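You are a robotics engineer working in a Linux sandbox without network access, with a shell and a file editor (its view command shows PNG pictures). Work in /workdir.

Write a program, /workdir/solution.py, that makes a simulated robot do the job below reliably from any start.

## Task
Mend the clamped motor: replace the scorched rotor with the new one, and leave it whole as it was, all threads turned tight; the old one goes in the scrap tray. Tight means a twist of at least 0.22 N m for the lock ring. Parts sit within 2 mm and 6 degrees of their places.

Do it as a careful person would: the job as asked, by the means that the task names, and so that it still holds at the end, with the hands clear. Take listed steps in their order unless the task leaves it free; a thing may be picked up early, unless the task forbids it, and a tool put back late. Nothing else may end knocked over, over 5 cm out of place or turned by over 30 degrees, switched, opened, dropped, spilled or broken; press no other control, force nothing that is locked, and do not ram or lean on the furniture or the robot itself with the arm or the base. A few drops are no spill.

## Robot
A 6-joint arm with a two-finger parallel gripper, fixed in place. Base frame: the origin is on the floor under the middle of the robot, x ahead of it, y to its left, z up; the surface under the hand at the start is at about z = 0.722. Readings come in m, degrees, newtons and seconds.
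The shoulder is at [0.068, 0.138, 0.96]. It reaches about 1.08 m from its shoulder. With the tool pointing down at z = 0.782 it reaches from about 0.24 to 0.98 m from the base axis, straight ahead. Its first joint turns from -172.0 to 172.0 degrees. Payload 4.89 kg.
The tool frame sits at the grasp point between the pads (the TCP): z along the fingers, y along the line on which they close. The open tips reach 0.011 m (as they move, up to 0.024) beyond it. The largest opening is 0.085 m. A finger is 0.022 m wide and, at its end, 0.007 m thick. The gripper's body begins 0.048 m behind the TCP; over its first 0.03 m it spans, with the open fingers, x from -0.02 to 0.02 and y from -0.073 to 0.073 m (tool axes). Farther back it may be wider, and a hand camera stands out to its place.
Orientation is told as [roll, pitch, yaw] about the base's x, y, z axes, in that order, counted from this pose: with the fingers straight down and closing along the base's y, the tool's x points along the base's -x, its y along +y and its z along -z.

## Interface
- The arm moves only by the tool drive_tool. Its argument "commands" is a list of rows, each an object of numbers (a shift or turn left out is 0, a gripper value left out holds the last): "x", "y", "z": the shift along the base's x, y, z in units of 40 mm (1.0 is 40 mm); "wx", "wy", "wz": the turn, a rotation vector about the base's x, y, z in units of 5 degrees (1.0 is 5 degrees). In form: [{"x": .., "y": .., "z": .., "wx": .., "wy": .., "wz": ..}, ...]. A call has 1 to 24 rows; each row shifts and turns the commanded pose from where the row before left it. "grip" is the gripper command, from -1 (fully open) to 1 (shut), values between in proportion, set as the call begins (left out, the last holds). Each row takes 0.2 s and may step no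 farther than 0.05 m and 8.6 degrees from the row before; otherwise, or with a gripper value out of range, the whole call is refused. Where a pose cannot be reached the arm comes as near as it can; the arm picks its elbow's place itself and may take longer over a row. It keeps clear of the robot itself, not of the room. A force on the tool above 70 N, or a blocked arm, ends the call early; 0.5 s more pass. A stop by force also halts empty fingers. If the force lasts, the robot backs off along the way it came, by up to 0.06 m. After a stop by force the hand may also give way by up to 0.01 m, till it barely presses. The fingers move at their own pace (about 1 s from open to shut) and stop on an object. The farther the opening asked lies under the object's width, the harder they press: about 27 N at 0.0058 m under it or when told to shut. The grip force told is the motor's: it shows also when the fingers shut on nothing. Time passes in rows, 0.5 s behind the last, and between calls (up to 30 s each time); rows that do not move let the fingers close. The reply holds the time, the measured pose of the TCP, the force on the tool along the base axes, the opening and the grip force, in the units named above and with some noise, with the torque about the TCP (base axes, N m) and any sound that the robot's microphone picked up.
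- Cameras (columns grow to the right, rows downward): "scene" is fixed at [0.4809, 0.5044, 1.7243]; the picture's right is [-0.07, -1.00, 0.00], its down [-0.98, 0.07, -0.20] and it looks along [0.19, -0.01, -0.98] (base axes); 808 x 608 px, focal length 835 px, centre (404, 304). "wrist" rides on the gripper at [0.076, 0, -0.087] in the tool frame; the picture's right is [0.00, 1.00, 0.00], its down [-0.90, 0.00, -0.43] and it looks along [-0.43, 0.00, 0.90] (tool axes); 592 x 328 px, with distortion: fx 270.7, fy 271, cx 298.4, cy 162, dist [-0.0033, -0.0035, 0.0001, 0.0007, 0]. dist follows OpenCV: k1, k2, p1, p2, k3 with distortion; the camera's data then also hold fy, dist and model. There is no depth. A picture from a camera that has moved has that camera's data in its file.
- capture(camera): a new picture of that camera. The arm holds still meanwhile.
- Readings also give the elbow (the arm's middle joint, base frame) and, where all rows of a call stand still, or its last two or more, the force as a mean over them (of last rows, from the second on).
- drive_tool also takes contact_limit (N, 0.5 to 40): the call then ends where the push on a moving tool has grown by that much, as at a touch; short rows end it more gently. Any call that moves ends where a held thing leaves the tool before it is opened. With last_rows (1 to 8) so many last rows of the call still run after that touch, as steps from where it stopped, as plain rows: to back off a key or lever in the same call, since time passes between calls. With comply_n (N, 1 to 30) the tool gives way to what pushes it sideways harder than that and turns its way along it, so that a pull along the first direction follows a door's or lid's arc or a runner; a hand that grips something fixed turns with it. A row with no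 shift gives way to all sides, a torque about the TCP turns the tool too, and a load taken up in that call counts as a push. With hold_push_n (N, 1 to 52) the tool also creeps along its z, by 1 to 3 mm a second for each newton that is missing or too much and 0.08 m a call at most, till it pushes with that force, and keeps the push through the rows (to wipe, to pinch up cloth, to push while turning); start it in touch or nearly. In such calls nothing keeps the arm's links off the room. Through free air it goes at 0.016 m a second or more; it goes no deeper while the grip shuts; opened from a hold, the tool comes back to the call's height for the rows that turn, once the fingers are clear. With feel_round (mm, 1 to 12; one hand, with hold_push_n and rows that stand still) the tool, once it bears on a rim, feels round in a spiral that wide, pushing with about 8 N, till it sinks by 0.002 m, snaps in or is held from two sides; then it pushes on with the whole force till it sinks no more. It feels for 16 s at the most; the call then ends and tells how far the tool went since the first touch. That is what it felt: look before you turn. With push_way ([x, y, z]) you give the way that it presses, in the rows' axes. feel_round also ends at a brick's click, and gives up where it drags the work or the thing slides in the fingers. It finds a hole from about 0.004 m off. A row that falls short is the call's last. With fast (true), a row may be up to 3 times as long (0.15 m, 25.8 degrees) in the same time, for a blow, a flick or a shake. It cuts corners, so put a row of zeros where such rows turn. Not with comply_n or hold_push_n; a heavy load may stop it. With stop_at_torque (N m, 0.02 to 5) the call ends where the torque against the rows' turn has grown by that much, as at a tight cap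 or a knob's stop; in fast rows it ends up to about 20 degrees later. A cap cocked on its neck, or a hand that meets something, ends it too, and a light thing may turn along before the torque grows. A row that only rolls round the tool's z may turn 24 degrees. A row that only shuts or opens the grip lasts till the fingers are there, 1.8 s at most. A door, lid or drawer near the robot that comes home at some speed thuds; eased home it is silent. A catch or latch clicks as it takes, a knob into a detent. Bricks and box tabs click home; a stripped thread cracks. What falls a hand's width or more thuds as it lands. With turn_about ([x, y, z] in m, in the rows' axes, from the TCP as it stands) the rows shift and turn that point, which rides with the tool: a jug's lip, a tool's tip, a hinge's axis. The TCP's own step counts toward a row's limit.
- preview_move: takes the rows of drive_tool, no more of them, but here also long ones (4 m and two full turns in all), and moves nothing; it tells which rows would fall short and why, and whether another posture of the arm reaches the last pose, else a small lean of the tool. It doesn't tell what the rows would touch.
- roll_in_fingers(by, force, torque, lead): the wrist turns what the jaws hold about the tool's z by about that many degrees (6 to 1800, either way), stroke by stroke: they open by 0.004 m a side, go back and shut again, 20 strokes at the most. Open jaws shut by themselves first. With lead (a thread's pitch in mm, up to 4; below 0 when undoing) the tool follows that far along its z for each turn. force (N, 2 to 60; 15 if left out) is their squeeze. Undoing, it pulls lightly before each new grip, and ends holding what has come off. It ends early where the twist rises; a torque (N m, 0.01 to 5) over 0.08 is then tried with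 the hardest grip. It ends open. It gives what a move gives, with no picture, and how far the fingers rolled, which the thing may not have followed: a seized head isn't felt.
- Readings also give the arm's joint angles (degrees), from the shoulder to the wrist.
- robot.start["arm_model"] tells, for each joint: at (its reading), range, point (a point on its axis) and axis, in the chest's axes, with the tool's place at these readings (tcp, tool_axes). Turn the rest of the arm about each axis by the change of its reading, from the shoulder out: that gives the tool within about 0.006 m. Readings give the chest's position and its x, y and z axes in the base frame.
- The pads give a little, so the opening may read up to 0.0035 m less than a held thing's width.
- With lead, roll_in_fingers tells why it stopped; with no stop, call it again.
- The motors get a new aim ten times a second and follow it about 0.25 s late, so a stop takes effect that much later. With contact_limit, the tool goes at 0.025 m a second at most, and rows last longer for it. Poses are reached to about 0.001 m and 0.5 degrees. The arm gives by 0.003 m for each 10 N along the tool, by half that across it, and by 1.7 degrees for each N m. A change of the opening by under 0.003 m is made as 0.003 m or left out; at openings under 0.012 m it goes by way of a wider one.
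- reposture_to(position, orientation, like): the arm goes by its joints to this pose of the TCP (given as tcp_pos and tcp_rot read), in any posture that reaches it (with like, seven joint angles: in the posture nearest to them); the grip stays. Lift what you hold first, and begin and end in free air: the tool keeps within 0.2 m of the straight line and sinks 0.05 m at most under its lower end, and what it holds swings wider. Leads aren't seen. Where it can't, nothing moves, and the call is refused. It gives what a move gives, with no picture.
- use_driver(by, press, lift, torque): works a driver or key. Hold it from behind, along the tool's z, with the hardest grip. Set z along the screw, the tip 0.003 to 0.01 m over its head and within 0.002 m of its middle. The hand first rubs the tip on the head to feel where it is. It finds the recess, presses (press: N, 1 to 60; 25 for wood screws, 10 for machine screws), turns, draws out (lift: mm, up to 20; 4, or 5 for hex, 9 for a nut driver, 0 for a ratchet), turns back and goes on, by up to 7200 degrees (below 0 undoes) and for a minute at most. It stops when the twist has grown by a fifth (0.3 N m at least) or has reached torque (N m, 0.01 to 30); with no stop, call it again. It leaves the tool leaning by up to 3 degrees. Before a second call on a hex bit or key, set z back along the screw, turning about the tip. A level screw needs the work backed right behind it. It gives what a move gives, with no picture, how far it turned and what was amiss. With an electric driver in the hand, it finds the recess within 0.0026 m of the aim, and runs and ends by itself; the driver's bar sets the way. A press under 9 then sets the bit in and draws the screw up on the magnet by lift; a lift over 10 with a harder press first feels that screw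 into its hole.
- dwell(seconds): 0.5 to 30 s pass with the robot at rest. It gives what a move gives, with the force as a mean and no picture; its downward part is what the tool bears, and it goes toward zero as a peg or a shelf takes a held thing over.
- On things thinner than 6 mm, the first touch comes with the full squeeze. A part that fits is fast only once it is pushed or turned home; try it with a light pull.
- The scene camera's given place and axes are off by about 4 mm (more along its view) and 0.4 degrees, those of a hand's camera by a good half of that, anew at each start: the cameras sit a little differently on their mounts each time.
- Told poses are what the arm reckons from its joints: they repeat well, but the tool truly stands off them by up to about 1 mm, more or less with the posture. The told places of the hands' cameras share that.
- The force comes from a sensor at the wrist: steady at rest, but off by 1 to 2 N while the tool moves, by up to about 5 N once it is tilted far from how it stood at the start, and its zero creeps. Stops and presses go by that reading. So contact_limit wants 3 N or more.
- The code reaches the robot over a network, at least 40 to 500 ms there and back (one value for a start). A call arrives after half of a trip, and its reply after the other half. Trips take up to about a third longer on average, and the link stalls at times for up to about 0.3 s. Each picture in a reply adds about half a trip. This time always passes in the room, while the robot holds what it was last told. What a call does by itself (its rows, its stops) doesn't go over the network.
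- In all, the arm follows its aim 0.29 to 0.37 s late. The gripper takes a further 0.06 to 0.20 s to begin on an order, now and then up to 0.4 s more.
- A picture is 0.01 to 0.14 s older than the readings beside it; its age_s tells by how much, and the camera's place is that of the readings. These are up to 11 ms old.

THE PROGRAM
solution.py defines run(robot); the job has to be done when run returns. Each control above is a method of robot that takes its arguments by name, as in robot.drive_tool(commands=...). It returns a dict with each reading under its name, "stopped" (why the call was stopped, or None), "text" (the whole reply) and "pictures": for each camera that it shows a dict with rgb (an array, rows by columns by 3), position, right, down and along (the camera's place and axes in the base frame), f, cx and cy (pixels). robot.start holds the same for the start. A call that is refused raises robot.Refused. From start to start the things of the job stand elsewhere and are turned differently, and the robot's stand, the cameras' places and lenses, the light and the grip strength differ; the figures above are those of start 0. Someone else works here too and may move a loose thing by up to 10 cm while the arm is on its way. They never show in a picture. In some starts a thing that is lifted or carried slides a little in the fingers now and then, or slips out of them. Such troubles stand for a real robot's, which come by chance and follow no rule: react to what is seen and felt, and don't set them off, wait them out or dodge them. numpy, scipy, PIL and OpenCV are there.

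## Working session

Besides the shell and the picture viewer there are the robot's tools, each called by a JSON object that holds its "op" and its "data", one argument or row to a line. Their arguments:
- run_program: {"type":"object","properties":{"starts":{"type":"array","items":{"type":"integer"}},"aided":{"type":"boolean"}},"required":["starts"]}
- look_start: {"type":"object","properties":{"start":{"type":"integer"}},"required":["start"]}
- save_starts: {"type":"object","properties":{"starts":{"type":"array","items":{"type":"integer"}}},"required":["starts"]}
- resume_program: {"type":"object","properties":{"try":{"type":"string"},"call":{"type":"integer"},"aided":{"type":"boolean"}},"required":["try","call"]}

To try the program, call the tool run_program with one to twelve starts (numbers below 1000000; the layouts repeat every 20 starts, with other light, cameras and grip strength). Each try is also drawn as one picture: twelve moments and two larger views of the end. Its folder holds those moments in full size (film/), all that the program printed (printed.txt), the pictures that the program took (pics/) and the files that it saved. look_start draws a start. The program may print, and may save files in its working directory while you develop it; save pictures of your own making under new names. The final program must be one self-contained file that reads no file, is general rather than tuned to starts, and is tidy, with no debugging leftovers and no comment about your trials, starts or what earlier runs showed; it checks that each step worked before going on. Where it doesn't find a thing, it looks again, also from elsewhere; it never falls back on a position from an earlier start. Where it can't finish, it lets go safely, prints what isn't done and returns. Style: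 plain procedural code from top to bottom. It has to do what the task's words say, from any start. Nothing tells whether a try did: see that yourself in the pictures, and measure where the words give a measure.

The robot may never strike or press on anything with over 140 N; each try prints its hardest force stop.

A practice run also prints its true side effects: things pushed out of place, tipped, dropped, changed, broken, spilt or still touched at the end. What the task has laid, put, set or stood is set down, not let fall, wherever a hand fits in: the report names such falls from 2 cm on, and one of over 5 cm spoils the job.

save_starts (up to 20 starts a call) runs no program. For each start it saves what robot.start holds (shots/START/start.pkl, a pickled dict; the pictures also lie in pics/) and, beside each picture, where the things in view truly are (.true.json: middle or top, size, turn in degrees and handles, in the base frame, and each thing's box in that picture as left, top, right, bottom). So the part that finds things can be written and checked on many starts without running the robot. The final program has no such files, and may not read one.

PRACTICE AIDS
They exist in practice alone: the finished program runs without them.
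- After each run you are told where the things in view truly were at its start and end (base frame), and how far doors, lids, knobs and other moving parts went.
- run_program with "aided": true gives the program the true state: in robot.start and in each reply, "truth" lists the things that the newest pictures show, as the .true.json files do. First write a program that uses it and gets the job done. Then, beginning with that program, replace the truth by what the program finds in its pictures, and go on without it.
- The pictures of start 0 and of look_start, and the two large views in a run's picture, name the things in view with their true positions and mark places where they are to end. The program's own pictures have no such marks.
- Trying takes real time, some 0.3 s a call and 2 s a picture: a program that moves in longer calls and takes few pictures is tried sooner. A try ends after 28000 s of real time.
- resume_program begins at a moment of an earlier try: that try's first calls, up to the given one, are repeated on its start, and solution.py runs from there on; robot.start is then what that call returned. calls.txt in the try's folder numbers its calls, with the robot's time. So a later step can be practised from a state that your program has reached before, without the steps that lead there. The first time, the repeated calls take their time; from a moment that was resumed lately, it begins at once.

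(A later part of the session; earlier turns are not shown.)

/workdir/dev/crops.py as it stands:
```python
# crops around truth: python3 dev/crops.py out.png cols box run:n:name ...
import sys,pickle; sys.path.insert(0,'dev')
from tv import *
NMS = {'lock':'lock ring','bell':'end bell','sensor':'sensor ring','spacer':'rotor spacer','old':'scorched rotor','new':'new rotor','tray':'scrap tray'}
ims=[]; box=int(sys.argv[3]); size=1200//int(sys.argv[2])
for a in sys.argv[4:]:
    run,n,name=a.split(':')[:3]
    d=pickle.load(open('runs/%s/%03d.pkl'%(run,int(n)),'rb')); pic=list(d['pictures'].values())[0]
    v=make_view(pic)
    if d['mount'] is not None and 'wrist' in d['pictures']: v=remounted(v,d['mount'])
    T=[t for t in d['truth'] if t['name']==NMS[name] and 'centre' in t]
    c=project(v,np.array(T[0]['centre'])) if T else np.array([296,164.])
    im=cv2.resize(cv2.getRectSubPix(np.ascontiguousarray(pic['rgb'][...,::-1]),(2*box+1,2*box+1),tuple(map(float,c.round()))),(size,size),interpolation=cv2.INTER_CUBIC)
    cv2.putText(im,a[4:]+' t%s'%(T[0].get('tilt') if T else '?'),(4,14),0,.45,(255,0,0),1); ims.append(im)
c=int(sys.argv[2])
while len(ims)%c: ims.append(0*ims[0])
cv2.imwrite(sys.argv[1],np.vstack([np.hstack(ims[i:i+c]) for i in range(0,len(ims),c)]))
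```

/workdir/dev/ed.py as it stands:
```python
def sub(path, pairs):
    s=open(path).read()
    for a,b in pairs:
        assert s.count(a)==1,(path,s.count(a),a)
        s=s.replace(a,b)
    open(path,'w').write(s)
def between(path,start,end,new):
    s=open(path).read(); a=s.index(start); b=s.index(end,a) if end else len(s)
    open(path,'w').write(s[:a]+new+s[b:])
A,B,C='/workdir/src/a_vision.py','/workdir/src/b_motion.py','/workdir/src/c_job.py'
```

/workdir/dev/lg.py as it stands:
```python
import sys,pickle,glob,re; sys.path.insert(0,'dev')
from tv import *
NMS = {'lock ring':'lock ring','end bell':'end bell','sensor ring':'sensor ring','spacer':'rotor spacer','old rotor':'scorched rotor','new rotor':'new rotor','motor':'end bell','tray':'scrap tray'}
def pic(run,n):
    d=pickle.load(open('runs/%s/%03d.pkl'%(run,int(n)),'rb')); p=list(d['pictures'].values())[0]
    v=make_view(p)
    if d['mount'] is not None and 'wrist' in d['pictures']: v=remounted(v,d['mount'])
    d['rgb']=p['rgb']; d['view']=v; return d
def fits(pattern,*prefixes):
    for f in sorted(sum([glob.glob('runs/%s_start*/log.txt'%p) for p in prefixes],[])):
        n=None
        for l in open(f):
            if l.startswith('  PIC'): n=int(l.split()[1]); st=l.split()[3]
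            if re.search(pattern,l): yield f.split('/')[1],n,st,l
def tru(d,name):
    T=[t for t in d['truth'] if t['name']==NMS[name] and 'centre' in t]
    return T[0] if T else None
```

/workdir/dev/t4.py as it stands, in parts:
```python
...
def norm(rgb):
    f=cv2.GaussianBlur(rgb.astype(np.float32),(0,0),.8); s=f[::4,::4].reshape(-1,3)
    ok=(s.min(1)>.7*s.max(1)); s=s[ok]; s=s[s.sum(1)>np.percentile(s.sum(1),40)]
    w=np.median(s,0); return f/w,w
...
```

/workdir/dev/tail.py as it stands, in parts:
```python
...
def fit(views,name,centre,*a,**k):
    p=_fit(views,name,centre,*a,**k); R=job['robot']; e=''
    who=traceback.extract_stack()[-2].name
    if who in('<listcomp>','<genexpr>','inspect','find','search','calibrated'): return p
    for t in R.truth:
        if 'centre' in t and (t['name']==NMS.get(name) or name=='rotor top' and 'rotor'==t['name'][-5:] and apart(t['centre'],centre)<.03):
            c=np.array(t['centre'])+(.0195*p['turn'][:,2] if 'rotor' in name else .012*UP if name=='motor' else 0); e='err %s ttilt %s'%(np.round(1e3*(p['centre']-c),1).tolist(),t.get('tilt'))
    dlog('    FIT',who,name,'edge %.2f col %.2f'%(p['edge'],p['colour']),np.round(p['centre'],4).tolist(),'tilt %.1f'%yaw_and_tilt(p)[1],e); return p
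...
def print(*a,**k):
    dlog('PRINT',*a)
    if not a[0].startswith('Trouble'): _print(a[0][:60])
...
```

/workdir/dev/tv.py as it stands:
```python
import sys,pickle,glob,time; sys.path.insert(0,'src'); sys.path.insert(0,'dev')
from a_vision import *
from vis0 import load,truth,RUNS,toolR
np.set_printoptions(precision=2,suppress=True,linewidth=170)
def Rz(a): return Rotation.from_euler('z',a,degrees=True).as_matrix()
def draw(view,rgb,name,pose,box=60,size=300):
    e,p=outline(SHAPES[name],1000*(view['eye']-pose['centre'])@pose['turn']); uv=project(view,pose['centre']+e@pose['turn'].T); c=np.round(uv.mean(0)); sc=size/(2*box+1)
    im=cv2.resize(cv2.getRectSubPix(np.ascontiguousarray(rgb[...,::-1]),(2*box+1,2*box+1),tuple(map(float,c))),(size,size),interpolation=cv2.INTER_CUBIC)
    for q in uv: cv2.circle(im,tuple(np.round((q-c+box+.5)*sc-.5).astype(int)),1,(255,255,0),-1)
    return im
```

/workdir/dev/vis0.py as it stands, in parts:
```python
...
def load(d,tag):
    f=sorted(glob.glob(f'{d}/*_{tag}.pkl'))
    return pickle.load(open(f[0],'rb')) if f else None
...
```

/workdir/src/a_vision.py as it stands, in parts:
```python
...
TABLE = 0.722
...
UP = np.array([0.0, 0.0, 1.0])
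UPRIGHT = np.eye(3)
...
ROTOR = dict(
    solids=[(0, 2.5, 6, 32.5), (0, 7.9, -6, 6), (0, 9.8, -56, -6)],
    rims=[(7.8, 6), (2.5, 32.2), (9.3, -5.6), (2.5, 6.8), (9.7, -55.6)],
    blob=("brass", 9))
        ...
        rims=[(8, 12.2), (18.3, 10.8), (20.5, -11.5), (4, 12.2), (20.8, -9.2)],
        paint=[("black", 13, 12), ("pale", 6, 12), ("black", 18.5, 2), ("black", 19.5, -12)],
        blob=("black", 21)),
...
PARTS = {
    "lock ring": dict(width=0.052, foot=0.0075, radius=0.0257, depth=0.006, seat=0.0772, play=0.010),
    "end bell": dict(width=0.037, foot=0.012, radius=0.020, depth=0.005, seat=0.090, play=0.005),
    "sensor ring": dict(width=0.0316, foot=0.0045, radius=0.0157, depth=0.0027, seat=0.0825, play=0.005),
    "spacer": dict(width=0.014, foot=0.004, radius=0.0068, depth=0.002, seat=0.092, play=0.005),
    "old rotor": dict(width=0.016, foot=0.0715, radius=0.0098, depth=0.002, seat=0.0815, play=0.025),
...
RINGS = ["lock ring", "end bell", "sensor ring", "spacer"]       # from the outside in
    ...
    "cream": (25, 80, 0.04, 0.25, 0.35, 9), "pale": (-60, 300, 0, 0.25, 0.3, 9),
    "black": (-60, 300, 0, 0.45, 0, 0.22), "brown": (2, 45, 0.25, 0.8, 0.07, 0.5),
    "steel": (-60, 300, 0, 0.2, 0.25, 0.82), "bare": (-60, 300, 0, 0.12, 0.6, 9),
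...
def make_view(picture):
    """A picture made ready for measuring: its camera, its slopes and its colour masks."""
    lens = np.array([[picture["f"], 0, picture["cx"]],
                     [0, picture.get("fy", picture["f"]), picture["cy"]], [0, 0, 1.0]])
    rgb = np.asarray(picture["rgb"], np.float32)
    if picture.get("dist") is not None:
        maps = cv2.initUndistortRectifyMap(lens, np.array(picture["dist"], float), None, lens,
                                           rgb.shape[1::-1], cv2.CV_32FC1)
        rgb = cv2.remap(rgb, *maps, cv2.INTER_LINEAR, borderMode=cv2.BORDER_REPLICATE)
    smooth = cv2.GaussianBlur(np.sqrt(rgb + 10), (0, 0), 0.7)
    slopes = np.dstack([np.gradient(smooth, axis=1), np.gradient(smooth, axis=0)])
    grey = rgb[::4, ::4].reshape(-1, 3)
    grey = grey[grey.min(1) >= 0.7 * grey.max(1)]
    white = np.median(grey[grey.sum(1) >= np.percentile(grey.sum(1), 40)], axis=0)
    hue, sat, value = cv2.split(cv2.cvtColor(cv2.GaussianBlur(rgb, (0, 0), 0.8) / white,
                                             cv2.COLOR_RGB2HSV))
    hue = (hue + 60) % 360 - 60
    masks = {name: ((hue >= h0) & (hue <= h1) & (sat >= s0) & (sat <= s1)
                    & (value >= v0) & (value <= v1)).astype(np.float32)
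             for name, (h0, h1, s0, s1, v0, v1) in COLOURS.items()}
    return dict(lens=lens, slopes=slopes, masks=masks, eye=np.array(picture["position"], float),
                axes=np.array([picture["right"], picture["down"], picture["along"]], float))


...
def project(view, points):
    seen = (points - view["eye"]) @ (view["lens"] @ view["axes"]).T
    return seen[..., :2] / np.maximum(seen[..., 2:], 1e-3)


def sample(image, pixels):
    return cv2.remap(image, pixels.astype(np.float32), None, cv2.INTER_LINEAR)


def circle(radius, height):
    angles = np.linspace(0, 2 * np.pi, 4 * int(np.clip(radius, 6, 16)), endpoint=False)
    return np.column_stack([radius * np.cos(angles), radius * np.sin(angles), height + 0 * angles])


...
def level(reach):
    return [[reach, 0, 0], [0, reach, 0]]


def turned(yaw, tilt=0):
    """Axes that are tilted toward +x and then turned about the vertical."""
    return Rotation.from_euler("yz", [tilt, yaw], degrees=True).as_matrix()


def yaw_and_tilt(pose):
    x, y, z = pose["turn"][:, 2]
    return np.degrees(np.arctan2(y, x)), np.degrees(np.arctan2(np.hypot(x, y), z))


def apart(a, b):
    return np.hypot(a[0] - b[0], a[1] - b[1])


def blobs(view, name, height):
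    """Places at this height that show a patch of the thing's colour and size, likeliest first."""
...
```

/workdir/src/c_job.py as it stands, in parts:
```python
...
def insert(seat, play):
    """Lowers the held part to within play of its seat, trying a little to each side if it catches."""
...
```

View /tmp/s.png

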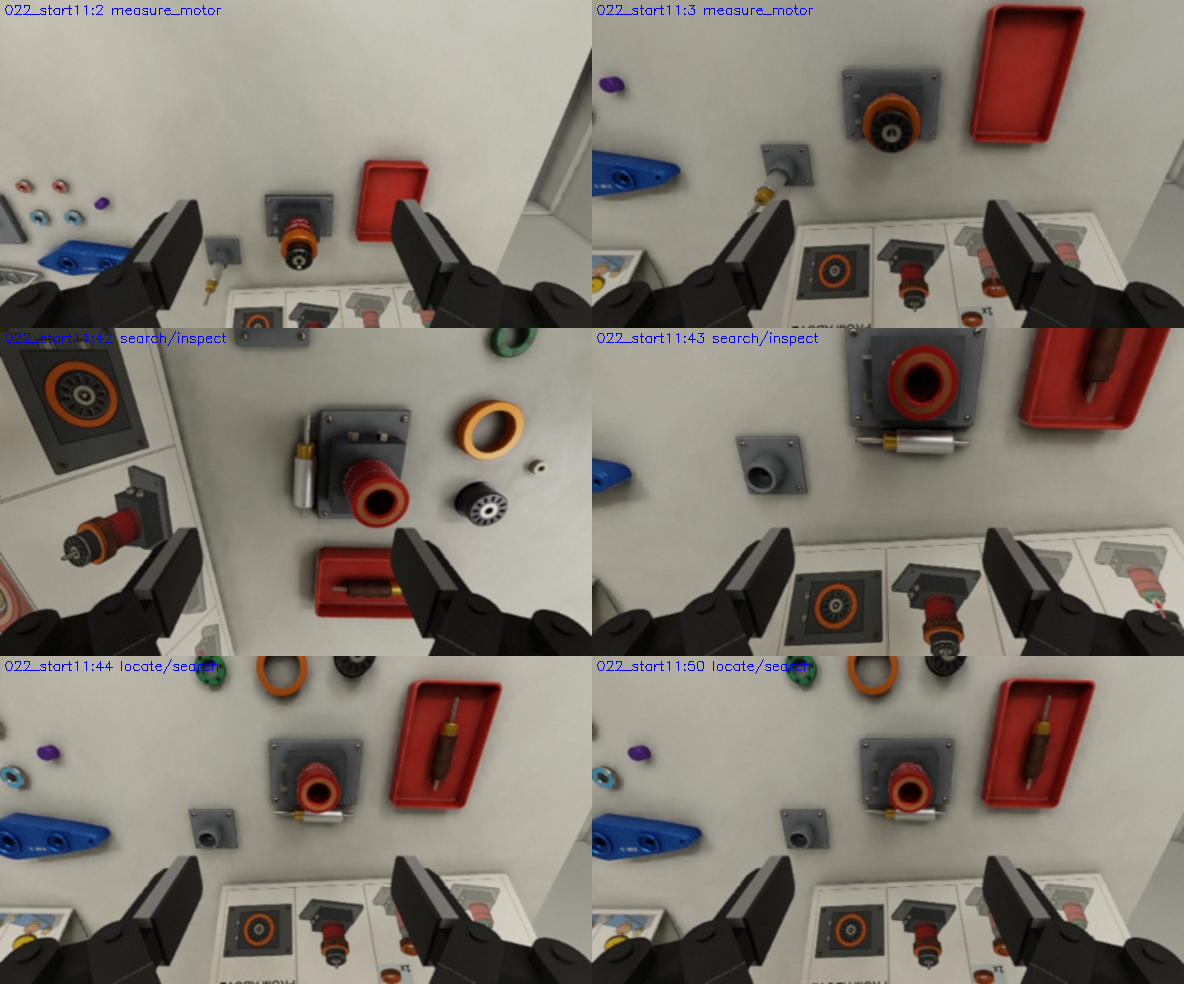

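```bash
cd /workdir; cat > dev/boxov.py <<'E'
import sys; sys.path.insert(0,'dev')
from lg import *
def wire(im,v,c,lo,hi,org,sc,col):
    P=np.array([[x,y,z] for x in(lo[0],hi[0]) for y in(lo[1],hi[1]) for z in(lo[2],hi[2])])/1000+c
    uv=(project(v,P)-org+.5)*sc-.5
    for i in range(8):
        for b in(1,2,4):
            if not i&b: cv2.line(im,tuple(np.round(uv[i]).astype(int)),tuple(np.round(uv[i|b]).astype(int)),col,1)
def rect(run,n,c,boxes,box=80,size=600,z=.02):
    d=pic(run,n); v=d['view']; cc=np.array(d[c]) if d.get(c) is not None else np.array(pic(run,30)[c])
    q=project(v,cc+z*UP).round(); sc=size/(2*box+1)
    im=cv2.resize(cv2.getRectSubPix(np.ascontiguousarray(d['rgb'][...,::-1]),(2*box+1,2*box+1),tuple(map(float,q))),(size,size),interpolation=cv2.INTER_CUBIC)
    im=(255*(im/255.)**.6).astype(np.uint8)
    for (lo,hi),col in zip(boxes,[(255,255,0),(0,255,255),(0,255,0)]): wire(im,v,cc,lo,hi,q-box,sc,col)
    return im
B=[((-42,-52,0),(42,52,6)),((-30,-32,6),(30,32,32))]
S=[((-26,-26,0),(26,26,4))]
if __name__=='__main__':
    r='022_start11'
    cv2.imwrite('/tmp/s.png',np.vstack([np.hstack([rect(r,42,'motor',B),rect(r,2,'motor',B,box=50)]),np.hstack([rect(r,43,'motor',B),rect(r,43,'stand',S,box=50)])]))
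E
python3 dev/boxov.py
```

```text
(no output)
```

View /tmp/s.png

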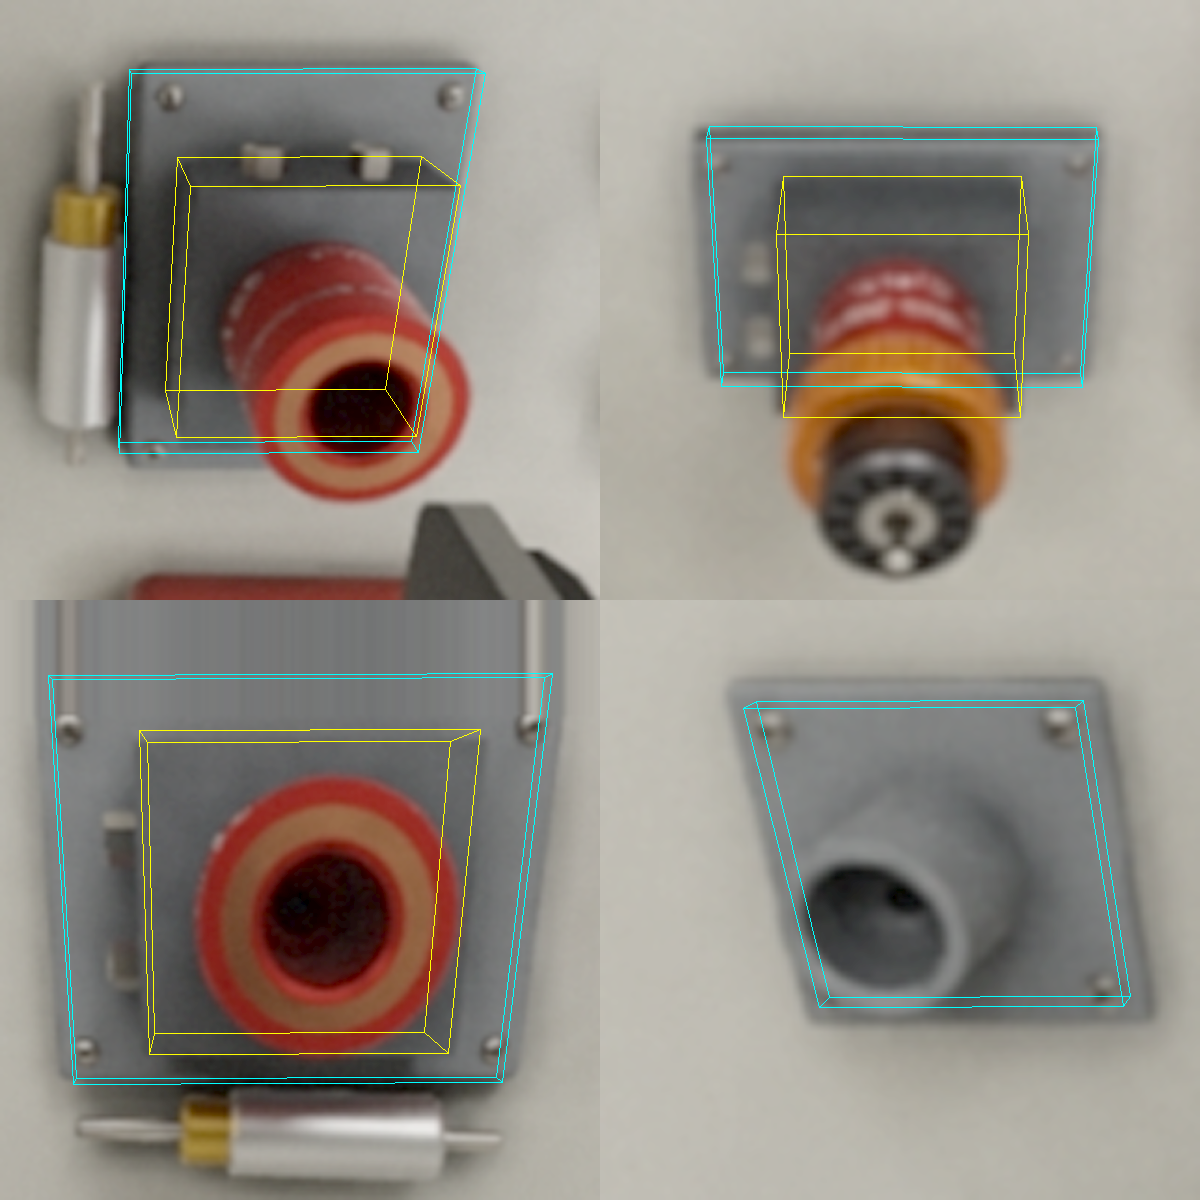

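```bash
cd /workdir; python3 - <<'E'
import json,glob
for i in range(20):
    T=json.load(open(f'shots/{i}/pics/000_scene.true.json'))['things']
    print(i,[(t['name'][:6],t['yaw'],t.get('centre',t.get('top'))[:2]) for t in T if t['name'] in('lock ring','new rotor','scrap tray')])
E
cat > dev/insp.py <<'E'
import sys; sys.path.insert(0,'dev')
from lg import *
def cases(*prefixes):
    for f in sorted(sum([glob.glob('runs/%s_start*/log.txt'%p) for p in prefixes],[])):
        run=f.split('/')[1]; ns=[]
        for l in open(f):
            if l.startswith('  PIC'):
                ns=ns+[int(l.split()[1])] if 'inspect' in l else []
            m=re.match(r"\s+RES inspect \(?'?(lock ring|end bell|sensor ring|spacer|old rotor|new rotor)",l)
            if m:
                if len(ns)>=2: yield run,ns[-2:],m.group(1),l
                ns=[]
if __name__=='__main__':
    import collections
    c=collections.Counter()
    for run,ns,name,l in cases('020','021','022'):
        d=pickle.load(open('runs/%s/%03d.pkl'%(run,ns[1]),'rb')); t=tru(d,name)
        c[(name,'None' in l[:50],t and t.get('tilt'))]+=1
    for k,v in sorted(c.items(),key=str): print(k,v)
E
python3 dev/insp.py
```

```text
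0 [('new ro', -90.0, [0.765, 0.315]), ('lock r', -90.0, [0.685, 0.45]), ('scrap ', -105.0, [0.729, 0.626])]
1 [('new ro', -90.0, [0.715, 0.115]), ('lock r', -90.0, [0.635, 0.25]), ('scrap ', -14.0, [0.743, 0.224]), ('scrap ', -14.0, [0.743, 0.224])]
2 [('new ro', -90.0, [0.715, 0.115]), ('lock r', -90.0, [0.635, 0.25]), ('scrap ', -109.0, [0.68, 0.382])]
3 [('new ro', -90.0, [0.765, 0.215]), ('lock r', -90.0, [0.685, 0.35]), ('scrap ', -81.0, [0.737, 0.515])]
4 [('new ro', -90.0, [0.765, 0.215]), ('lock r', -90.0, [0.685, 0.35]), ('scrap ', -115.0, [0.736, 0.538])]
5 [('new ro', -90.0, [0.815, 0.215]), ('lock r', -90.0, [0.735, 0.35]), ('scrap ', -80.0, [0.677, 0.473])]
6 [('new ro', -90.0, [0.765, 0.215]), ('lock r', -90.0, [0.685, 0.35]), ('scrap ', -99.0, [0.746, 0.504])]
7 [('new ro', -90.0, [0.715, 0.265]), ('lock r', -90.0, [0.635, 0.4]), ('scrap ', -93.0, [0.676, 0.575])]
8 [('new ro', -90.0, [0.715, 0.265]), ('lock r', -90.0, [0.635, 0.4]), ('scrap ', -114.0, [0.699, 0.522])]
9 [('new ro', -90.0, [0.815, 0.165]), ('lock r', -90.0, [0.735, 0.3]), ('scrap ', -180.0, [0.898, 0.194])]
10 [('new ro', -90.0, [0.865, 0.165]), ('lock r', -90.0, [0.785, 0.3]), ('scrap ', -69.0, [0.746, 0.441])]
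11 [('new ro', -90.0, [0.715, 0.315]), ('lock r', -90.0, [0.635, 0.45]), ('scrap ', -91.0, [0.604, 0.59])]
12 [('new ro', -90.0, [0.765, 0.265]), ('lock r', -90.0, [0.685, 0.4]), ('scrap ', -66.0, [0.698, 0.59])]
13 [('new ro', -90.0, [0.715, 0.265]), ('lock r', -90.0, [0.635, 0.4]), ('scrap ', -71.0, [0.607, 0.52]), ('scrap ', -71.0, [0.607, 0.52])]
14 [('new ro', -90.0, [0.865, 0.315]), ('lock r', -90.0, [0.785, 0.45]), ('scrap ', -105.0, [0.835, 0.612])]
15 [('new ro', -90.0, [0.715, 0.215]), ('lock r', -90.0, [0.635, 0.35]), ('scrap ', -100.0, [0.576, 0.48]), ('scrap ', -100.0, [0.576, 0.48])]
16 [('new ro', -90.0, [0.715, 0.215]), ('lock r', -90.0, [0.635, 0.35]), ('scrap ', -109.0, [0.66, 0.543])]
17 [('new ro', -90.0, [0.865, 0.165]), ('lock r', -90.0, [0.785, 0.3]), ('scrap ', -77.0, [0.82, 0.461])]
18 [('new ro', -90.0, [0.715, 0.215]), ('lock r', -90.0, [0.635, 0.35]), ('scrap ', -89.0, [0.715, 0.503])]
19 [('new ro', -90.0, [0.765, 0.115]), ('lock r', -90.0, [0.685, 0.25]), ('scrap ', -93.0, [0.734, 0.384])]
('end bell', False, 0) 3
('end bell', False, 180) 1
('end bell', False, None) 1
('end bell', True, 0) 2
('end bell', True, 97) 13
('lock ring', False, 0) 2
('lock ring', False, 180) 2
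('lock ring', False, 90) 1
('new rotor', False, 0) 3
('new rotor', False, 90) 9
('old rotor', False, 90) 46
('sensor ring', False, 0) 3
('sensor ring', False, 180) 2
('sensor ring', False, 90) 4
('spacer', False, 0) 1
('spacer', False, 180) 3
```

```bash
cd /workdir; sed -n '272,292p' runs/022_start10/log.txt | sed 's/, /,/g' | cut -c1-150; python3 - <<'E'
import sys; sys.path.insert(0,'dev')
from lg import *
a=pic('022_start10',94)['rgb']; b=pic('022_start10',95)['rgb']
im=np.zeros((608,808+592,3),np.uint8); im[:,:808]=a; im[:b.shape[0],808:808+b.shape[1]]=b[:,:592]
cv2.imwrite('/tmp/s.png',im[...,::-1])
E
```

```text
    RES inspect ('end bell',) None at [0.524,0.322,0.742] true []
270 take_off/locate/search/inspect/travel/move t=519 [0.5065,0.4185,0.8515] [0.0,0.0,89.7] F [0.3,0.0,0.4] gap 0.0851  
  PIC 91 wrist take_off/locate/search/inspect/look
    RES inspect ('end bell',) None at [0.507,0.418,0.742] true []
273 take_off/locate/search/outlooks/travel/move t=523 [0.565,0.2992,1.0325] [0.1,-0.2,-0.2] F [0.2,0.2,-0.3] gap 0.0851  
  PIC 92 wrist take_off/locate/search/outlooks/look
276 take_off/locate/search/inspect/travel/move t=529 [0.8185,0.5016,0.8515] [0.1,0.1,89.8] F [0.0,0.2,0.2] gap 0.0851  
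  PIC 93 wrist take_off/locate/search/inspect/look
    RES inspect ('end bell',) None at [0.819,0.501,0.742] true []
  PIC 94 scene take_off/locate/search/outlooks/look
280 take_off/locate/search/inspect/travel/move t=541 [0.2738,0.4311,0.8607] [0.2,0.0,89.8] F [1.3,-0.4,2.7] gap 0.0851 stopped in row 20: the force on
PRINT Trouble trying to take off the end bell: the arm did not get there (stopped in row 20: the force on the tool passed its limit at 70 N (the readi
281 let_go/rise/move t=542 [0.2737,0.4311,0.8866] [0.0,0.0,89.7] F [-0.1,0.1,-0.5] gap 0.0851  
282 take_off/locate/search/set_gap t=543 [0.2738,0.4312,0.8865] [0.0,0.1,89.7] F [0.0,0.2,-0.4] gap 0.0851  
283 take_off/locate/search/travel/move t=546 [0.6705,0.3268,0.9617] [-0.2,0.4,-0.1] F [-0.1,0.0,-0.4] gap 0.0851  
  PIC 95 wrist take_off/locate/search/look
286 take_off/locate/search/inspect/travel/move t=553 [0.851,0.2913,0.8866] [0.1,-0.1,89.8] F [0.3,-0.2,0.1] gap 0.0851  
  PIC 96 wrist take_off/locate/search/inspect/look
    RES inspect ('end bell',) None at [0.851,0.291,0.742] true [([0.785,0.3,0.812],0)]
289 take_off/locate/search/inspect/travel/move t=555 [0.8864,0.1669,0.8512] [0.1,-0.1,89.7] F [0.3,-0.3,0.1] gap 0.0851  
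  PIC 97 wrist take_off/locate/search/inspect/look
```

View /tmp/s.png

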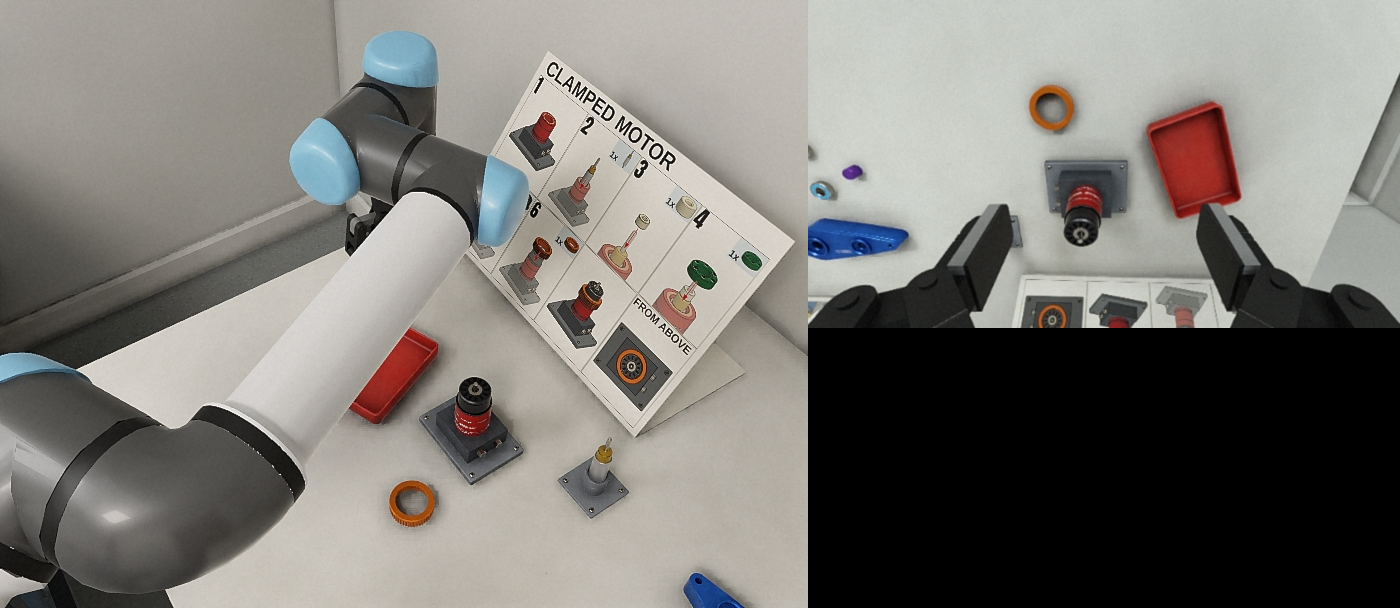

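```bash
cd /workdir; cat > dev/ds.py <<'E'
# cached data set of inspect pairs
import sys,os; sys.path.insert(0,'dev')
from insp import *
def dataset(*prefixes,per=3):
    out=[]; seen={}
    for run,ns,name,l in cases(*prefixes):
        ds=[pickle.load(open('runs/%s/%03d.pkl'%(run,n),'rb')) for n in ns]
        t=tru(ds[1],name) or tru(ds[0],name)
        if not t: continue
        tcp=np.array(ds[1]['tcp_pos'])
        if np.hypot(*(tcp[:2]-t['centre'][:2]))>.045: continue
        k=(run,name,tuple(np.round(t['centre'],2)),t.get('tilt'))
        seen[k]=seen.get(k,0)+1
        if seen[k]>per: continue
        out.append((run,ns,name,t,tcp))
    return out
if __name__=='__main__':
    for c in dataset(*sys.argv[1:],per=1): print(c[0],c[1],c[2],c[3]['centre'],c[3].get('tilt'),c[3].get('yaw'))
E
python3 dev/ds.py 020 021 022; python3 dev/crops.py /tmp/s.png 4 45 022_start12:40:bell 022_start12:41:bell 022_start13:47:sensor 022_start13:48:sensor  022_start11:22:sensor 022_start11:23:sensor 022_start16:23:spacer 022_start17:24:spacer
```

```text
020_start0 [41, 42] old rotor [0.479, 0.43, 0.732] 90 1.0
020_start0 [61, 62] old rotor [0.473, 0.432, 0.732] 90 0.0
020_start2 [30, 31] new rotor [0.715, 0.115, 0.778] 0 -90.0
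020_start28 [27, 28] old rotor [0.486, 0.502, 0.732] 90 0.0
020_start28 [43, 44] old rotor [0.485, 0.531, 0.732] 90 0.0
020_start3 [17, 18] end bell [0.546, 0.482, 0.734] 0 -109.0
020_start3 [24, 25] sensor ring [0.613, 0.455, 0.726] 0 -89.0
020_start3 [45, 46] old rotor [0.486, 0.356, 0.732] 90 0.0
020_start3 [49, 50] old rotor [0.486, 0.331, 0.732] 90 0.0
020_start3 [81, 82] old rotor [0.484, 0.356, 0.732] 90 0.0
020_start3 [113, 114] old rotor [0.484, 0.354, 0.732] 90 0.0
020_start32 [33, 34] old rotor [0.466, 0.381, 0.732] 90 -1.0
020_start32 [49, 50] old rotor [0.532, 0.384, 0.732] 90 14.0
020_start5 [28, 29] new rotor [0.815, 0.215, 0.778] 0 -90.0
020_start5 [49, 50] new rotor [0.749, 0.199, 0.732] 90 93.0
020_start5 [53, 54] new rotor [0.521, 0.482, 0.732] 90 -179.0
020_start5 [73, 74] lock ring [0.646, 0.378, 0.729] 0 -102.0
020_start6 [28, 29] old rotor [0.745, 0.497, 0.736] 90 82.0
020_start7 [37, 38] old rotor [0.484, 0.527, 0.732] 90 0.0
020_start7 [117, 118] old rotor [0.486, 0.53, 0.732] 90 0.0
020_start8 [37, 38] old rotor [0.417, 0.381, 0.732] 90 -1.0
021_start7 [45, 46] lock ring [0.525, 0.364, 0.729] 0 -121.0
022_start10 [138, 139] end bell [0.785, 0.3, 0.812] 0 -93.0
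022_start11 [22, 23] sensor ring [0.523, 0.369, 0.726] 180 83.0
022_start11 [26, 27] sensor ring [0.486, 0.324, 0.738] 90 -180.0
022_start11 [42, 43] new rotor [0.688, 0.451, 0.732] 90 178.0
022_start12 [17, 18] end bell [0.569, 0.43, 0.734] 180 100.0
022_start12 [40, 41] end bell [0.542, 0.45, 0.742] 97 -6.0
022_start13 [21, 22] sensor ring [0.424, 0.433, 0.726] 180 102.0
022_start13 [25, 26] sensor ring [0.484, 0.275, 0.737] 90 0.0
022_start13 [47, 48] sensor ring [0.466, 0.297, 0.726] 0 45.0
022_start14 [25, 26] old rotor [0.635, 0.711, 0.732] 90 180.0
022_start14 [28, 29] old rotor [0.626, 0.728, 0.732] 90 173.0
022_start15 [16, 17] lock ring [0.462, 0.277, 0.729] 180 93.0
022_start15 [53, 54] lock ring [0.522, 0.311, 0.729] 180 101.0
022_start15 [57, 58] lock ring [0.488, 0.35, 0.748] 90 0.0
022_start16 [23, 24] spacer [0.472, 0.35, 0.726] 0 -90.0
022_start16 [38, 39] old rotor [0.368, 0.129, 0.732] 90 -171.0
022_start16 [61, 62] new rotor [0.715, 0.215, 0.778] 0 -90.0
022_start17 [23, 24] spacer [0.706, 0.3, 0.726] 180 -89.0
022_start17 [53, 54] sensor ring [0.671, 0.17, 0.726] 0 -89.0
022_start17 [57, 58] sensor ring [0.64, 0.201, 0.738] 90 -180.0
022_start17 [67, 68] end bell [0.648, 0.413, 0.734] 0 -90.0
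```

View /tmp/s.png

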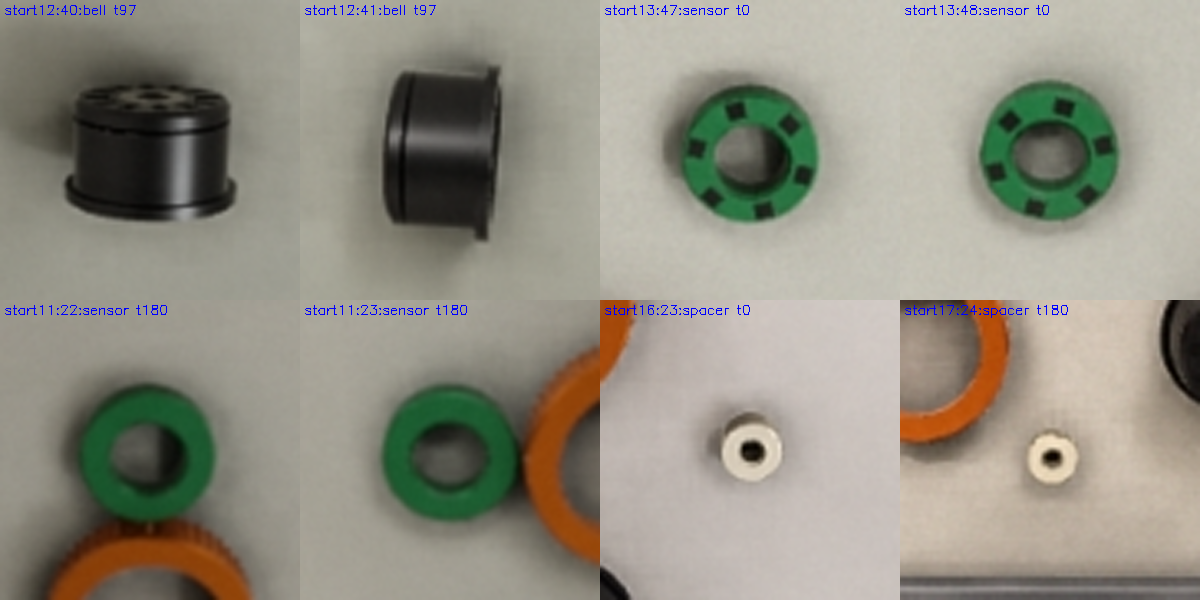

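```bash
cd /workdir; cp -r src src_022; python3 - <<'E'
import sys; sys.path.insert(0,'dev')
from ed import *
sub(A,[
("solids=[(0, 2.5, 6, 32.5), (0, 7.9, -6, 6), (0, 9.8, -56, -6)],\n    rims=[(7.8, 6), (2.5, 32.2), (9.3, -5.6), (2.5, 6.8), (9.7, -55.6)],",
 "solids=[(0, 2.5, 6, 32.5), (0, 7.9, -6, 6), (0, 9.8, -56, -6), (0, 2.5, -71.5, -56)],\n    rims=[(7.8, 6), (2.5, 32.2), (9.3, -5.6), (2.5, 6.8), (9.7, -55.6)],"),
('("black", 18.5, 2), ("black", 19.5, -12)]','("dark", 18.5, 2), ("dark", 19.5, -12)]'),
('"black": (-60, 300, 0, 0.45, 0, 0.22), "brown"','"black": (-60, 300, 0, 0.45, 0, 0.22), "dark": (-60, 300, 0, 0.45, 0, 0.4),\n    "brown"'),
('return dict(lens=lens, slopes=slopes, masks=masks, eye=np.array(picture["position"], float),\n',
 'return dict(lens=lens, slopes=slopes, masks=masks, brightness=value,\n                eye=np.array(picture["position"], float),\n'),
])
open(A,'a').write('''

def best(poses):
    return max(poses, key=lambda pose: pose["score"])


def at_rest(views, name, spot, reach):
    """The likeliest of the ways in which a part can lie on the table near a spot."""
    part = PARTS[name]
    ways = [(turned(yaw, 97 if name == "end bell" else 90), part["radius"], [20 * UP])
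            for yaw in range(0, 360, 30)]
    ways += [(turned(0, tilt), part["foot"], []) for tilt in (0, 180) if name in RINGS]
    return best(fit(views, name, np.array([*spot[:2], TABLE + height]), turn, level(reach), swings)
                for turn, height, swings in ways)


def anyhow(views, name, centre):
    """The likeliest pose of a part in any attitude, with its middle near centre."""
    turns = [turned(yaw, 90) for yaw in range(0, 360, 30)]
    if name in RINGS:
        turns += [UPRIGHT, turned(0, 180)]
        turns += [turned(yaw, tilt) for tilt in (40, 140) for yaw in range(0, 360, 60)]
    elif centre[2] > TABLE + 0.06:
        name, turns = "rotor top", [UPRIGHT]
    poses = [fit(views, name, centre, turn, 0.007 * np.eye(3), 20 * turn.T[:2]) for turn in turns]
    return best(fit(views, name, pose["centre"], pose["turn"], 0.003 * np.eye(3), 8 * pose["turn"].T[:2])
                for pose in sorted(poses, key=lambda pose: -pose["score"])[:3])


def crossing(views, spots):
    """Where the rays through one spot of each view come nearest to each other."""
    rays = [(spot - view["eye"]) / np.linalg.norm(spot - view["eye"]) for view, spot in zip(views, spots)]
    across = [np.eye(3) - np.outer(ray, ray) for ray in rays]
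    return np.linalg.solve(sum(across), sum(part @ spot for part, spot in zip(across, spots)))


def chips(views, pose):
    """How plainly the sensor ring's six dark chips show on the face that is turned to the camera."""
    facing = [pose["turn"][:, 2] @ (view["eye"] - pose["centre"]) for view in views]
    view, side = views[np.argmax(np.abs(facing))], np.sign(max(facing, key=abs))
    ring = pose["centre"] + circle(12.5, 4.5 * side) / 1000 @ pose["turn"].T
    waves = abs(np.fft.rfft(sample(view["brightness"], project(view, ring[None]))[0]))
    return waves[6] / waves[0], side
''')
E
cat > dev/t9.py <<'E'
import sys; sys.path.insert(0,'dev')
from ds import *
from multiprocessing import Pool
def one(c):
    run,ns,name,t,tcp=c
    views=[pic(run,n)['view'] for n in ns]
    guess=np.array([*tcp[:2],max(TABLE+.01,t['centre'][2]+.0195*('rotor' in name and t['tilt']==0))])
    spots=[[s for s in blobs(v,name,guess[2]) if apart(s,guess)<.04] for v in views]
    if not all(spots): return '%s %s %s no blob'%(run,ns,name)
    cen=crossing(views,[s[0] for s in spots]); t0=time.time()
    r=at_rest(views,name,guess,.012); t1=time.time(); f=anyhow(views,name,cen); t2=time.time()
    def s(p): 
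        e=1e3*(p['centre']-.0195*p['turn'][:,2]*('rotor' in name)-t['centre'])
        return 'e%.2f c%.2f t%3.0f err%4.1f'%(p['edge'],p['colour'],yaw_and_tilt(p)[1],np.linalg.norm(e))
    return '%-11s %3d %-11s T%3s | rest %s | free %s | d %5.2f %s'%(run[:3]+'_'+run[9:],ns[0],name,t.get('tilt'),s(r),s(f),f['score']-r['score'],'chips %.3f %d'%chips(views,r) if name=='sensor ring' else '')
if __name__=='__main__':
    cv2.setNumThreads(1)
    D=dataset(*sys.argv[1:],per=2); n=0; E=[]
    for c in D:
        if c[2]=='old rotor':
            n+=1
            if n%6: continue
        E.append(c)
    E.sort(key=lambda c:c[2])
    with Pool(2) as p:
        for l in p.imap(one,E): print(l)
E
time OMP_NUM_THREADS=1 python3 dev/t9.py 020 021 022
```

```text
020_3        17 end bell    T  0 | rest e2.22 c1.00 t  0 err 0.4 | free e2.23 c1.00 t  1 err 0.8 | d  0.01 
022_10      138 end bell    T  0 | rest e1.01 c0.86 t 97 err74.2 | free e1.87 c0.99 t159 err 6.1 | d  0.99 
022_12       17 end bell    T180 | rest e2.10 c0.99 t180 err 0.8 | free e2.15 c0.99 t180 err 1.7 | d  0.05 
022_12       40 end bell    T 97 | rest e1.62 c0.55 t 97 err 1.1 | free e1.63 c0.55 t 97 err 1.2 | d  0.00 
022_12       70 end bell    T 97 | rest e1.62 c0.50 t 97 err 0.9 | free e1.64 c0.53 t 86 err 2.8 | d  0.04 
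022_17       67 end bell    T  0 | rest e2.40 c0.98 t  0 err 1.3 | free e2.39 c0.99 t  1 err 1.3 | d -0.01 
020_5        73 lock ring   T  0 | rest e1.52 c0.90 t  0 err 2.2 | free e1.52 c0.92 t  1 err 2.9 | d  0.02 
021_7        45 lock ring   T  0 | rest e1.80 c0.96 t  0 err 1.1 | free e1.81 c0.96 t  1 err 1.3 | d  0.01 
022_15       16 lock ring   T180 | rest e1.74 c0.93 t180 err 1.7 | free e1.74 c0.93 t180 err 1.9 | d  0.01 
022_15       53 lock ring   T180 | rest e1.73 c0.91 t180 err 1.7 | free e1.74 c0.91 t180 err 1.9 | d  0.01 
022_15       57 lock ring   T 90 | rest e1.77 c0.71 t 90 err 1.4 | free e1.78 c0.73 t 91 err 1.3 | d  0.04 
020_2        30 new rotor   T  0 | rest e0.63 c0.82 t 90 err54.3 | free e1.26 c0.95 t  1 err 1.8 | d  0.76 
020_5        28 new rotor   T  0 | rest e0.62 c0.86 t 90 err56.1 | free e1.13 c0.95 t  2 err 0.9 | d  0.60 
020_5        49 new rotor   T 90 | rest e1.23 c0.76 t 90 err 0.3 | free e1.23 c0.77 t 91 err 0.8 | d  0.01 
020_5        53 new rotor   T 90 | rest e1.06 c0.84 t 90 err 6.6 | free e1.07 c0.84 t 87 err 6.5 | d  0.02 
022_11       42 new rotor   T 90 | rest e1.49 c0.65 t 90 err 2.0 | free e1.49 c0.67 t 89 err 2.6 | d  0.02 
022_11       45 new rotor   T 90 | rest e1.39 c0.67 t 90 err 1.9 | free e1.08 c0.99 t 78 err 9.7 | d  0.01 
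022_16       61 new rotor   T  0 | rest e0.62 c0.77 t 90 err46.2 | free e1.52 c0.97 t  0 err 0.1 | d  1.10 
020_28       59 old rotor   T 90 | rest e1.46 c0.98 t 90 err 0.7 | free e1.47 c0.98 t 90 err 0.8 | d  0.01 
020_3       113 old rotor   T 90 | rest e1.45 c0.99 t 90 err 0.7 | free e1.47 c0.98 t 91 err 0.5 | d  0.01 
020_6        28 old rotor   T 90 | rest e1.31 c0.94 t 90 err 4.6 | free e1.43 c0.95 t 89 err 1.4 | d  0.13 
022_14       25 old rotor   T 90 | rest e1.69 c0.93 t 90 err 1.3 | free e1.70 c0.93 t 90 err 1.4 | d  0.01 
020_3        24 sensor ring T  0 | rest e1.66 c0.86 t  0 err 0.5 | free e1.65 c0.90 t  6 err 2.0 | d  0.04 chips 0.195 1
022_11       22 sensor ring T180 | rest e1.54 c0.89 t  0 err 0.9 | free e1.54 c0.91 t  1 err 1.5 | d  0.02 chips 0.002 1
022_11       26 sensor ring T 90 | rest e1.62 c0.82 t 90 err 0.4 | free e1.63 c0.83 t 90 err 0.5 | d  0.02 chips 0.041 1
022_13       21 sensor ring T180 | rest e1.81 c0.86 t  0 err 0.9 | free e1.83 c0.89 t  4 err 1.9 | d  0.05 chips 0.002 1
022_13       25 sensor ring T 90 | rest e1.71 c0.84 t 90 err 0.7 | free e1.75 c0.85 t 91 err 1.9 | d  0.04 chips 0.050 1
022_13       47 sensor ring T  0 | rest e1.75 c0.83 t  0 err 0.7 | free e1.79 c0.87 t  4 err 2.1 | d  0.09 chips 0.216 1
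022_13       51 sensor ring T 90 | rest e1.71 c0.80 t 90 err 0.8 | free e1.73 c0.82 t 91 err 2.4 | d  0.03 chips 0.010 1
022_17       53 sensor ring T  0 | rest e1.87 c0.90 t  0 err 1.8 | free e1.87 c0.93 t  4 err 2.2 | d  0.03 chips 0.234 1
022_17       57 sensor ring T 90 | rest e1.86 c0.88 t 90 err 2.2 | free e1.87 c0.88 t 90 err 2.0 | d  0.02 chips 0.007 1
022_16       23 spacer      T  0 | rest e1.89 c1.00 t  0 err 0.3 | free e2.07 c1.00 t 23 err 1.7 | d  0.17 
022_17       23 spacer      T180 | rest e2.01 c1.00 t180 err 2.3 | free e1.26 c0.93 t 86 err41.4 | d -0.82 
022_17       28 spacer      T180 | rest e2.02 c1.00 t180 err 2.3 | free e2.19 c1.00 t 17 err 3.5 | d  0.17 
real	2m13.750s
user	4m12.620s
sys	0m10.743s
```

```bash
cd /workdir; python3 - <<'E'
import sys; sys.path.insert(0,'dev')
from lg import *
for n in range(51,58):
    d=pickle.load(open('runs/020_start5/%03d.pkl'%n,'rb')); t=tru(d,'new rotor'); print(n,d['time_s'],d['stack'][-3:],t and (t['centre'],t['yaw'],t['tilt']))
for n in range(41,54):
    d=pickle.load(open('runs/020_start3/%03d.pkl'%n,'rb')); t=tru(d,'old rotor'); print(n,d['time_s'],d['stack'][-3:],t and (t['centre'],t['yaw'],t['tilt']))
ims=[]
for n in (53,54):
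    d=pic('020_start5',n); t=tru(d,'new rotor')
    p=at_rest([d['view']],'new rotor',np.array([*d['tcp_pos'][:2],0]),.012); print(p['centre']-.0195*p['turn'][:,2],yaw_and_tilt(p),p['edge'],p['colour'])
    ims.append(draw(d['view'],d['rgb'],'new rotor',p,box=90,size=540))
cv2.imwrite('/tmp/s.png',np.hstack(ims))
E
grep -n "pick_lying" runs/02[12]*/log.txt | grep "set_gap\|feel_to" | cut -c1-200 | head
```

```text
51 428.4 ['take_hold', 'held_offset', 'look'] ([0.749, 0.2, 0.732], 94.0, 90)
52 446.8 ['locate', 'search', 'look'] ([0.521, 0.482, 0.732], -179.0, 90)
53 449.3 ['search', 'inspect', 'look'] ([0.521, 0.482, 0.732], -179.0, 90)
54 453.7 ['search', 'inspect', 'look'] ([0.521, 0.482, 0.732], -179.0, 90)
55 473.0 ['take_hold', 'held_offset', 'look'] ([0.521, 0.482, 0.732], -179.0, 90)
56 481.0 ['check_hold', 'held_offset', 'look'] ([0.735, 0.349, 0.884], -15.0, 1)
57 487.1 ['check_hold', 'held_offset', 'look'] ([0.737, 0.35, 0.87], -15.0, 7)
41 358.0 ['scrap', 'tray_seen', 'look'] ([0.733, 0.513, 0.852], 100.0, 52)
42 358.0 ['find', 'outlooks', 'look'] ([0.733, 0.513, 0.852], 100.0, 52)
43 366.8 ['find', 'outlooks', 'look'] ([0.628, 0.35, 0.988], -90.0, 2)
44 385.9 ['locate', 'search', 'look'] ([0.486, 0.356, 0.732], 0.0, 90)
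45 388.6 ['search', 'inspect', 'look'] ([0.486, 0.356, 0.732], 0.0, 90)
46 393.1 ['search', 'inspect', 'look'] ([0.486, 0.356, 0.732], 0.0, 90)
47 407.4 ['take_hold', 'held_offset', 'look'] ([0.486, 0.356, 0.732], 0.0, 90)
48 420.3 ['locate', 'search', 'look'] ([0.486, 0.331, 0.732], 0.0, 90)
49 423.0 ['search', 'inspect', 'look'] ([0.486, 0.331, 0.732], 0.0, 90)
50 427.5 ['search', 'inspect', 'look'] ([0.486, 0.331, 0.732], 0.0, 90)
51 441.6 ['take_hold', 'held_offset', 'look'] ([0.486, 0.331, 0.732], -1.0, 90)
52 448.5 ['scrap', 'tray_seen', 'look'] ([0.739, 0.514, 0.867], 100.0, 90)
53 448.5 ['find', 'outlooks', 'look'] ([0.739, 0.514, 0.867], 100.0, 89)
[0.53 0.48 0.73] (np.float64(-92.30831452593496), np.float64(89.99999999999999)) 1.14354997316524 0.7477133870124817
[0.53 0.48 0.73] (np.float64(-97.76592406603731), np.float64(89.99999999999999)) 1.1046697240330212 0.8902027010917664
runs/022_start16/log.txt:173:166 scrap/fetch/pick_lying_rotor/pick/set_gap t=400 [0.3686, 0.148, 0.8418] [0.1, -0.3, 0.3] F [1.2, 0.6, -0.1] gap 0.0305  
runs/022_start16/log.txt:175:168 scrap/fetch/pick_lying_rotor/pick/feel_to/move t=408 [0.3656, 0.1417, 0.7477] [0.4, 44.8, 99.7] F [1.3, -0.8, -1.8] gap 0.0305  
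runs/022_start16/log.txt:176:169 scrap/fetch/pick_lying_rotor/pick/set_gap t=410 [0.3657, 0.1418, 0.7478] [0.4, 44.8, 99.7] F [1.3, -1.0, -2.2] gap 0.0195  
```

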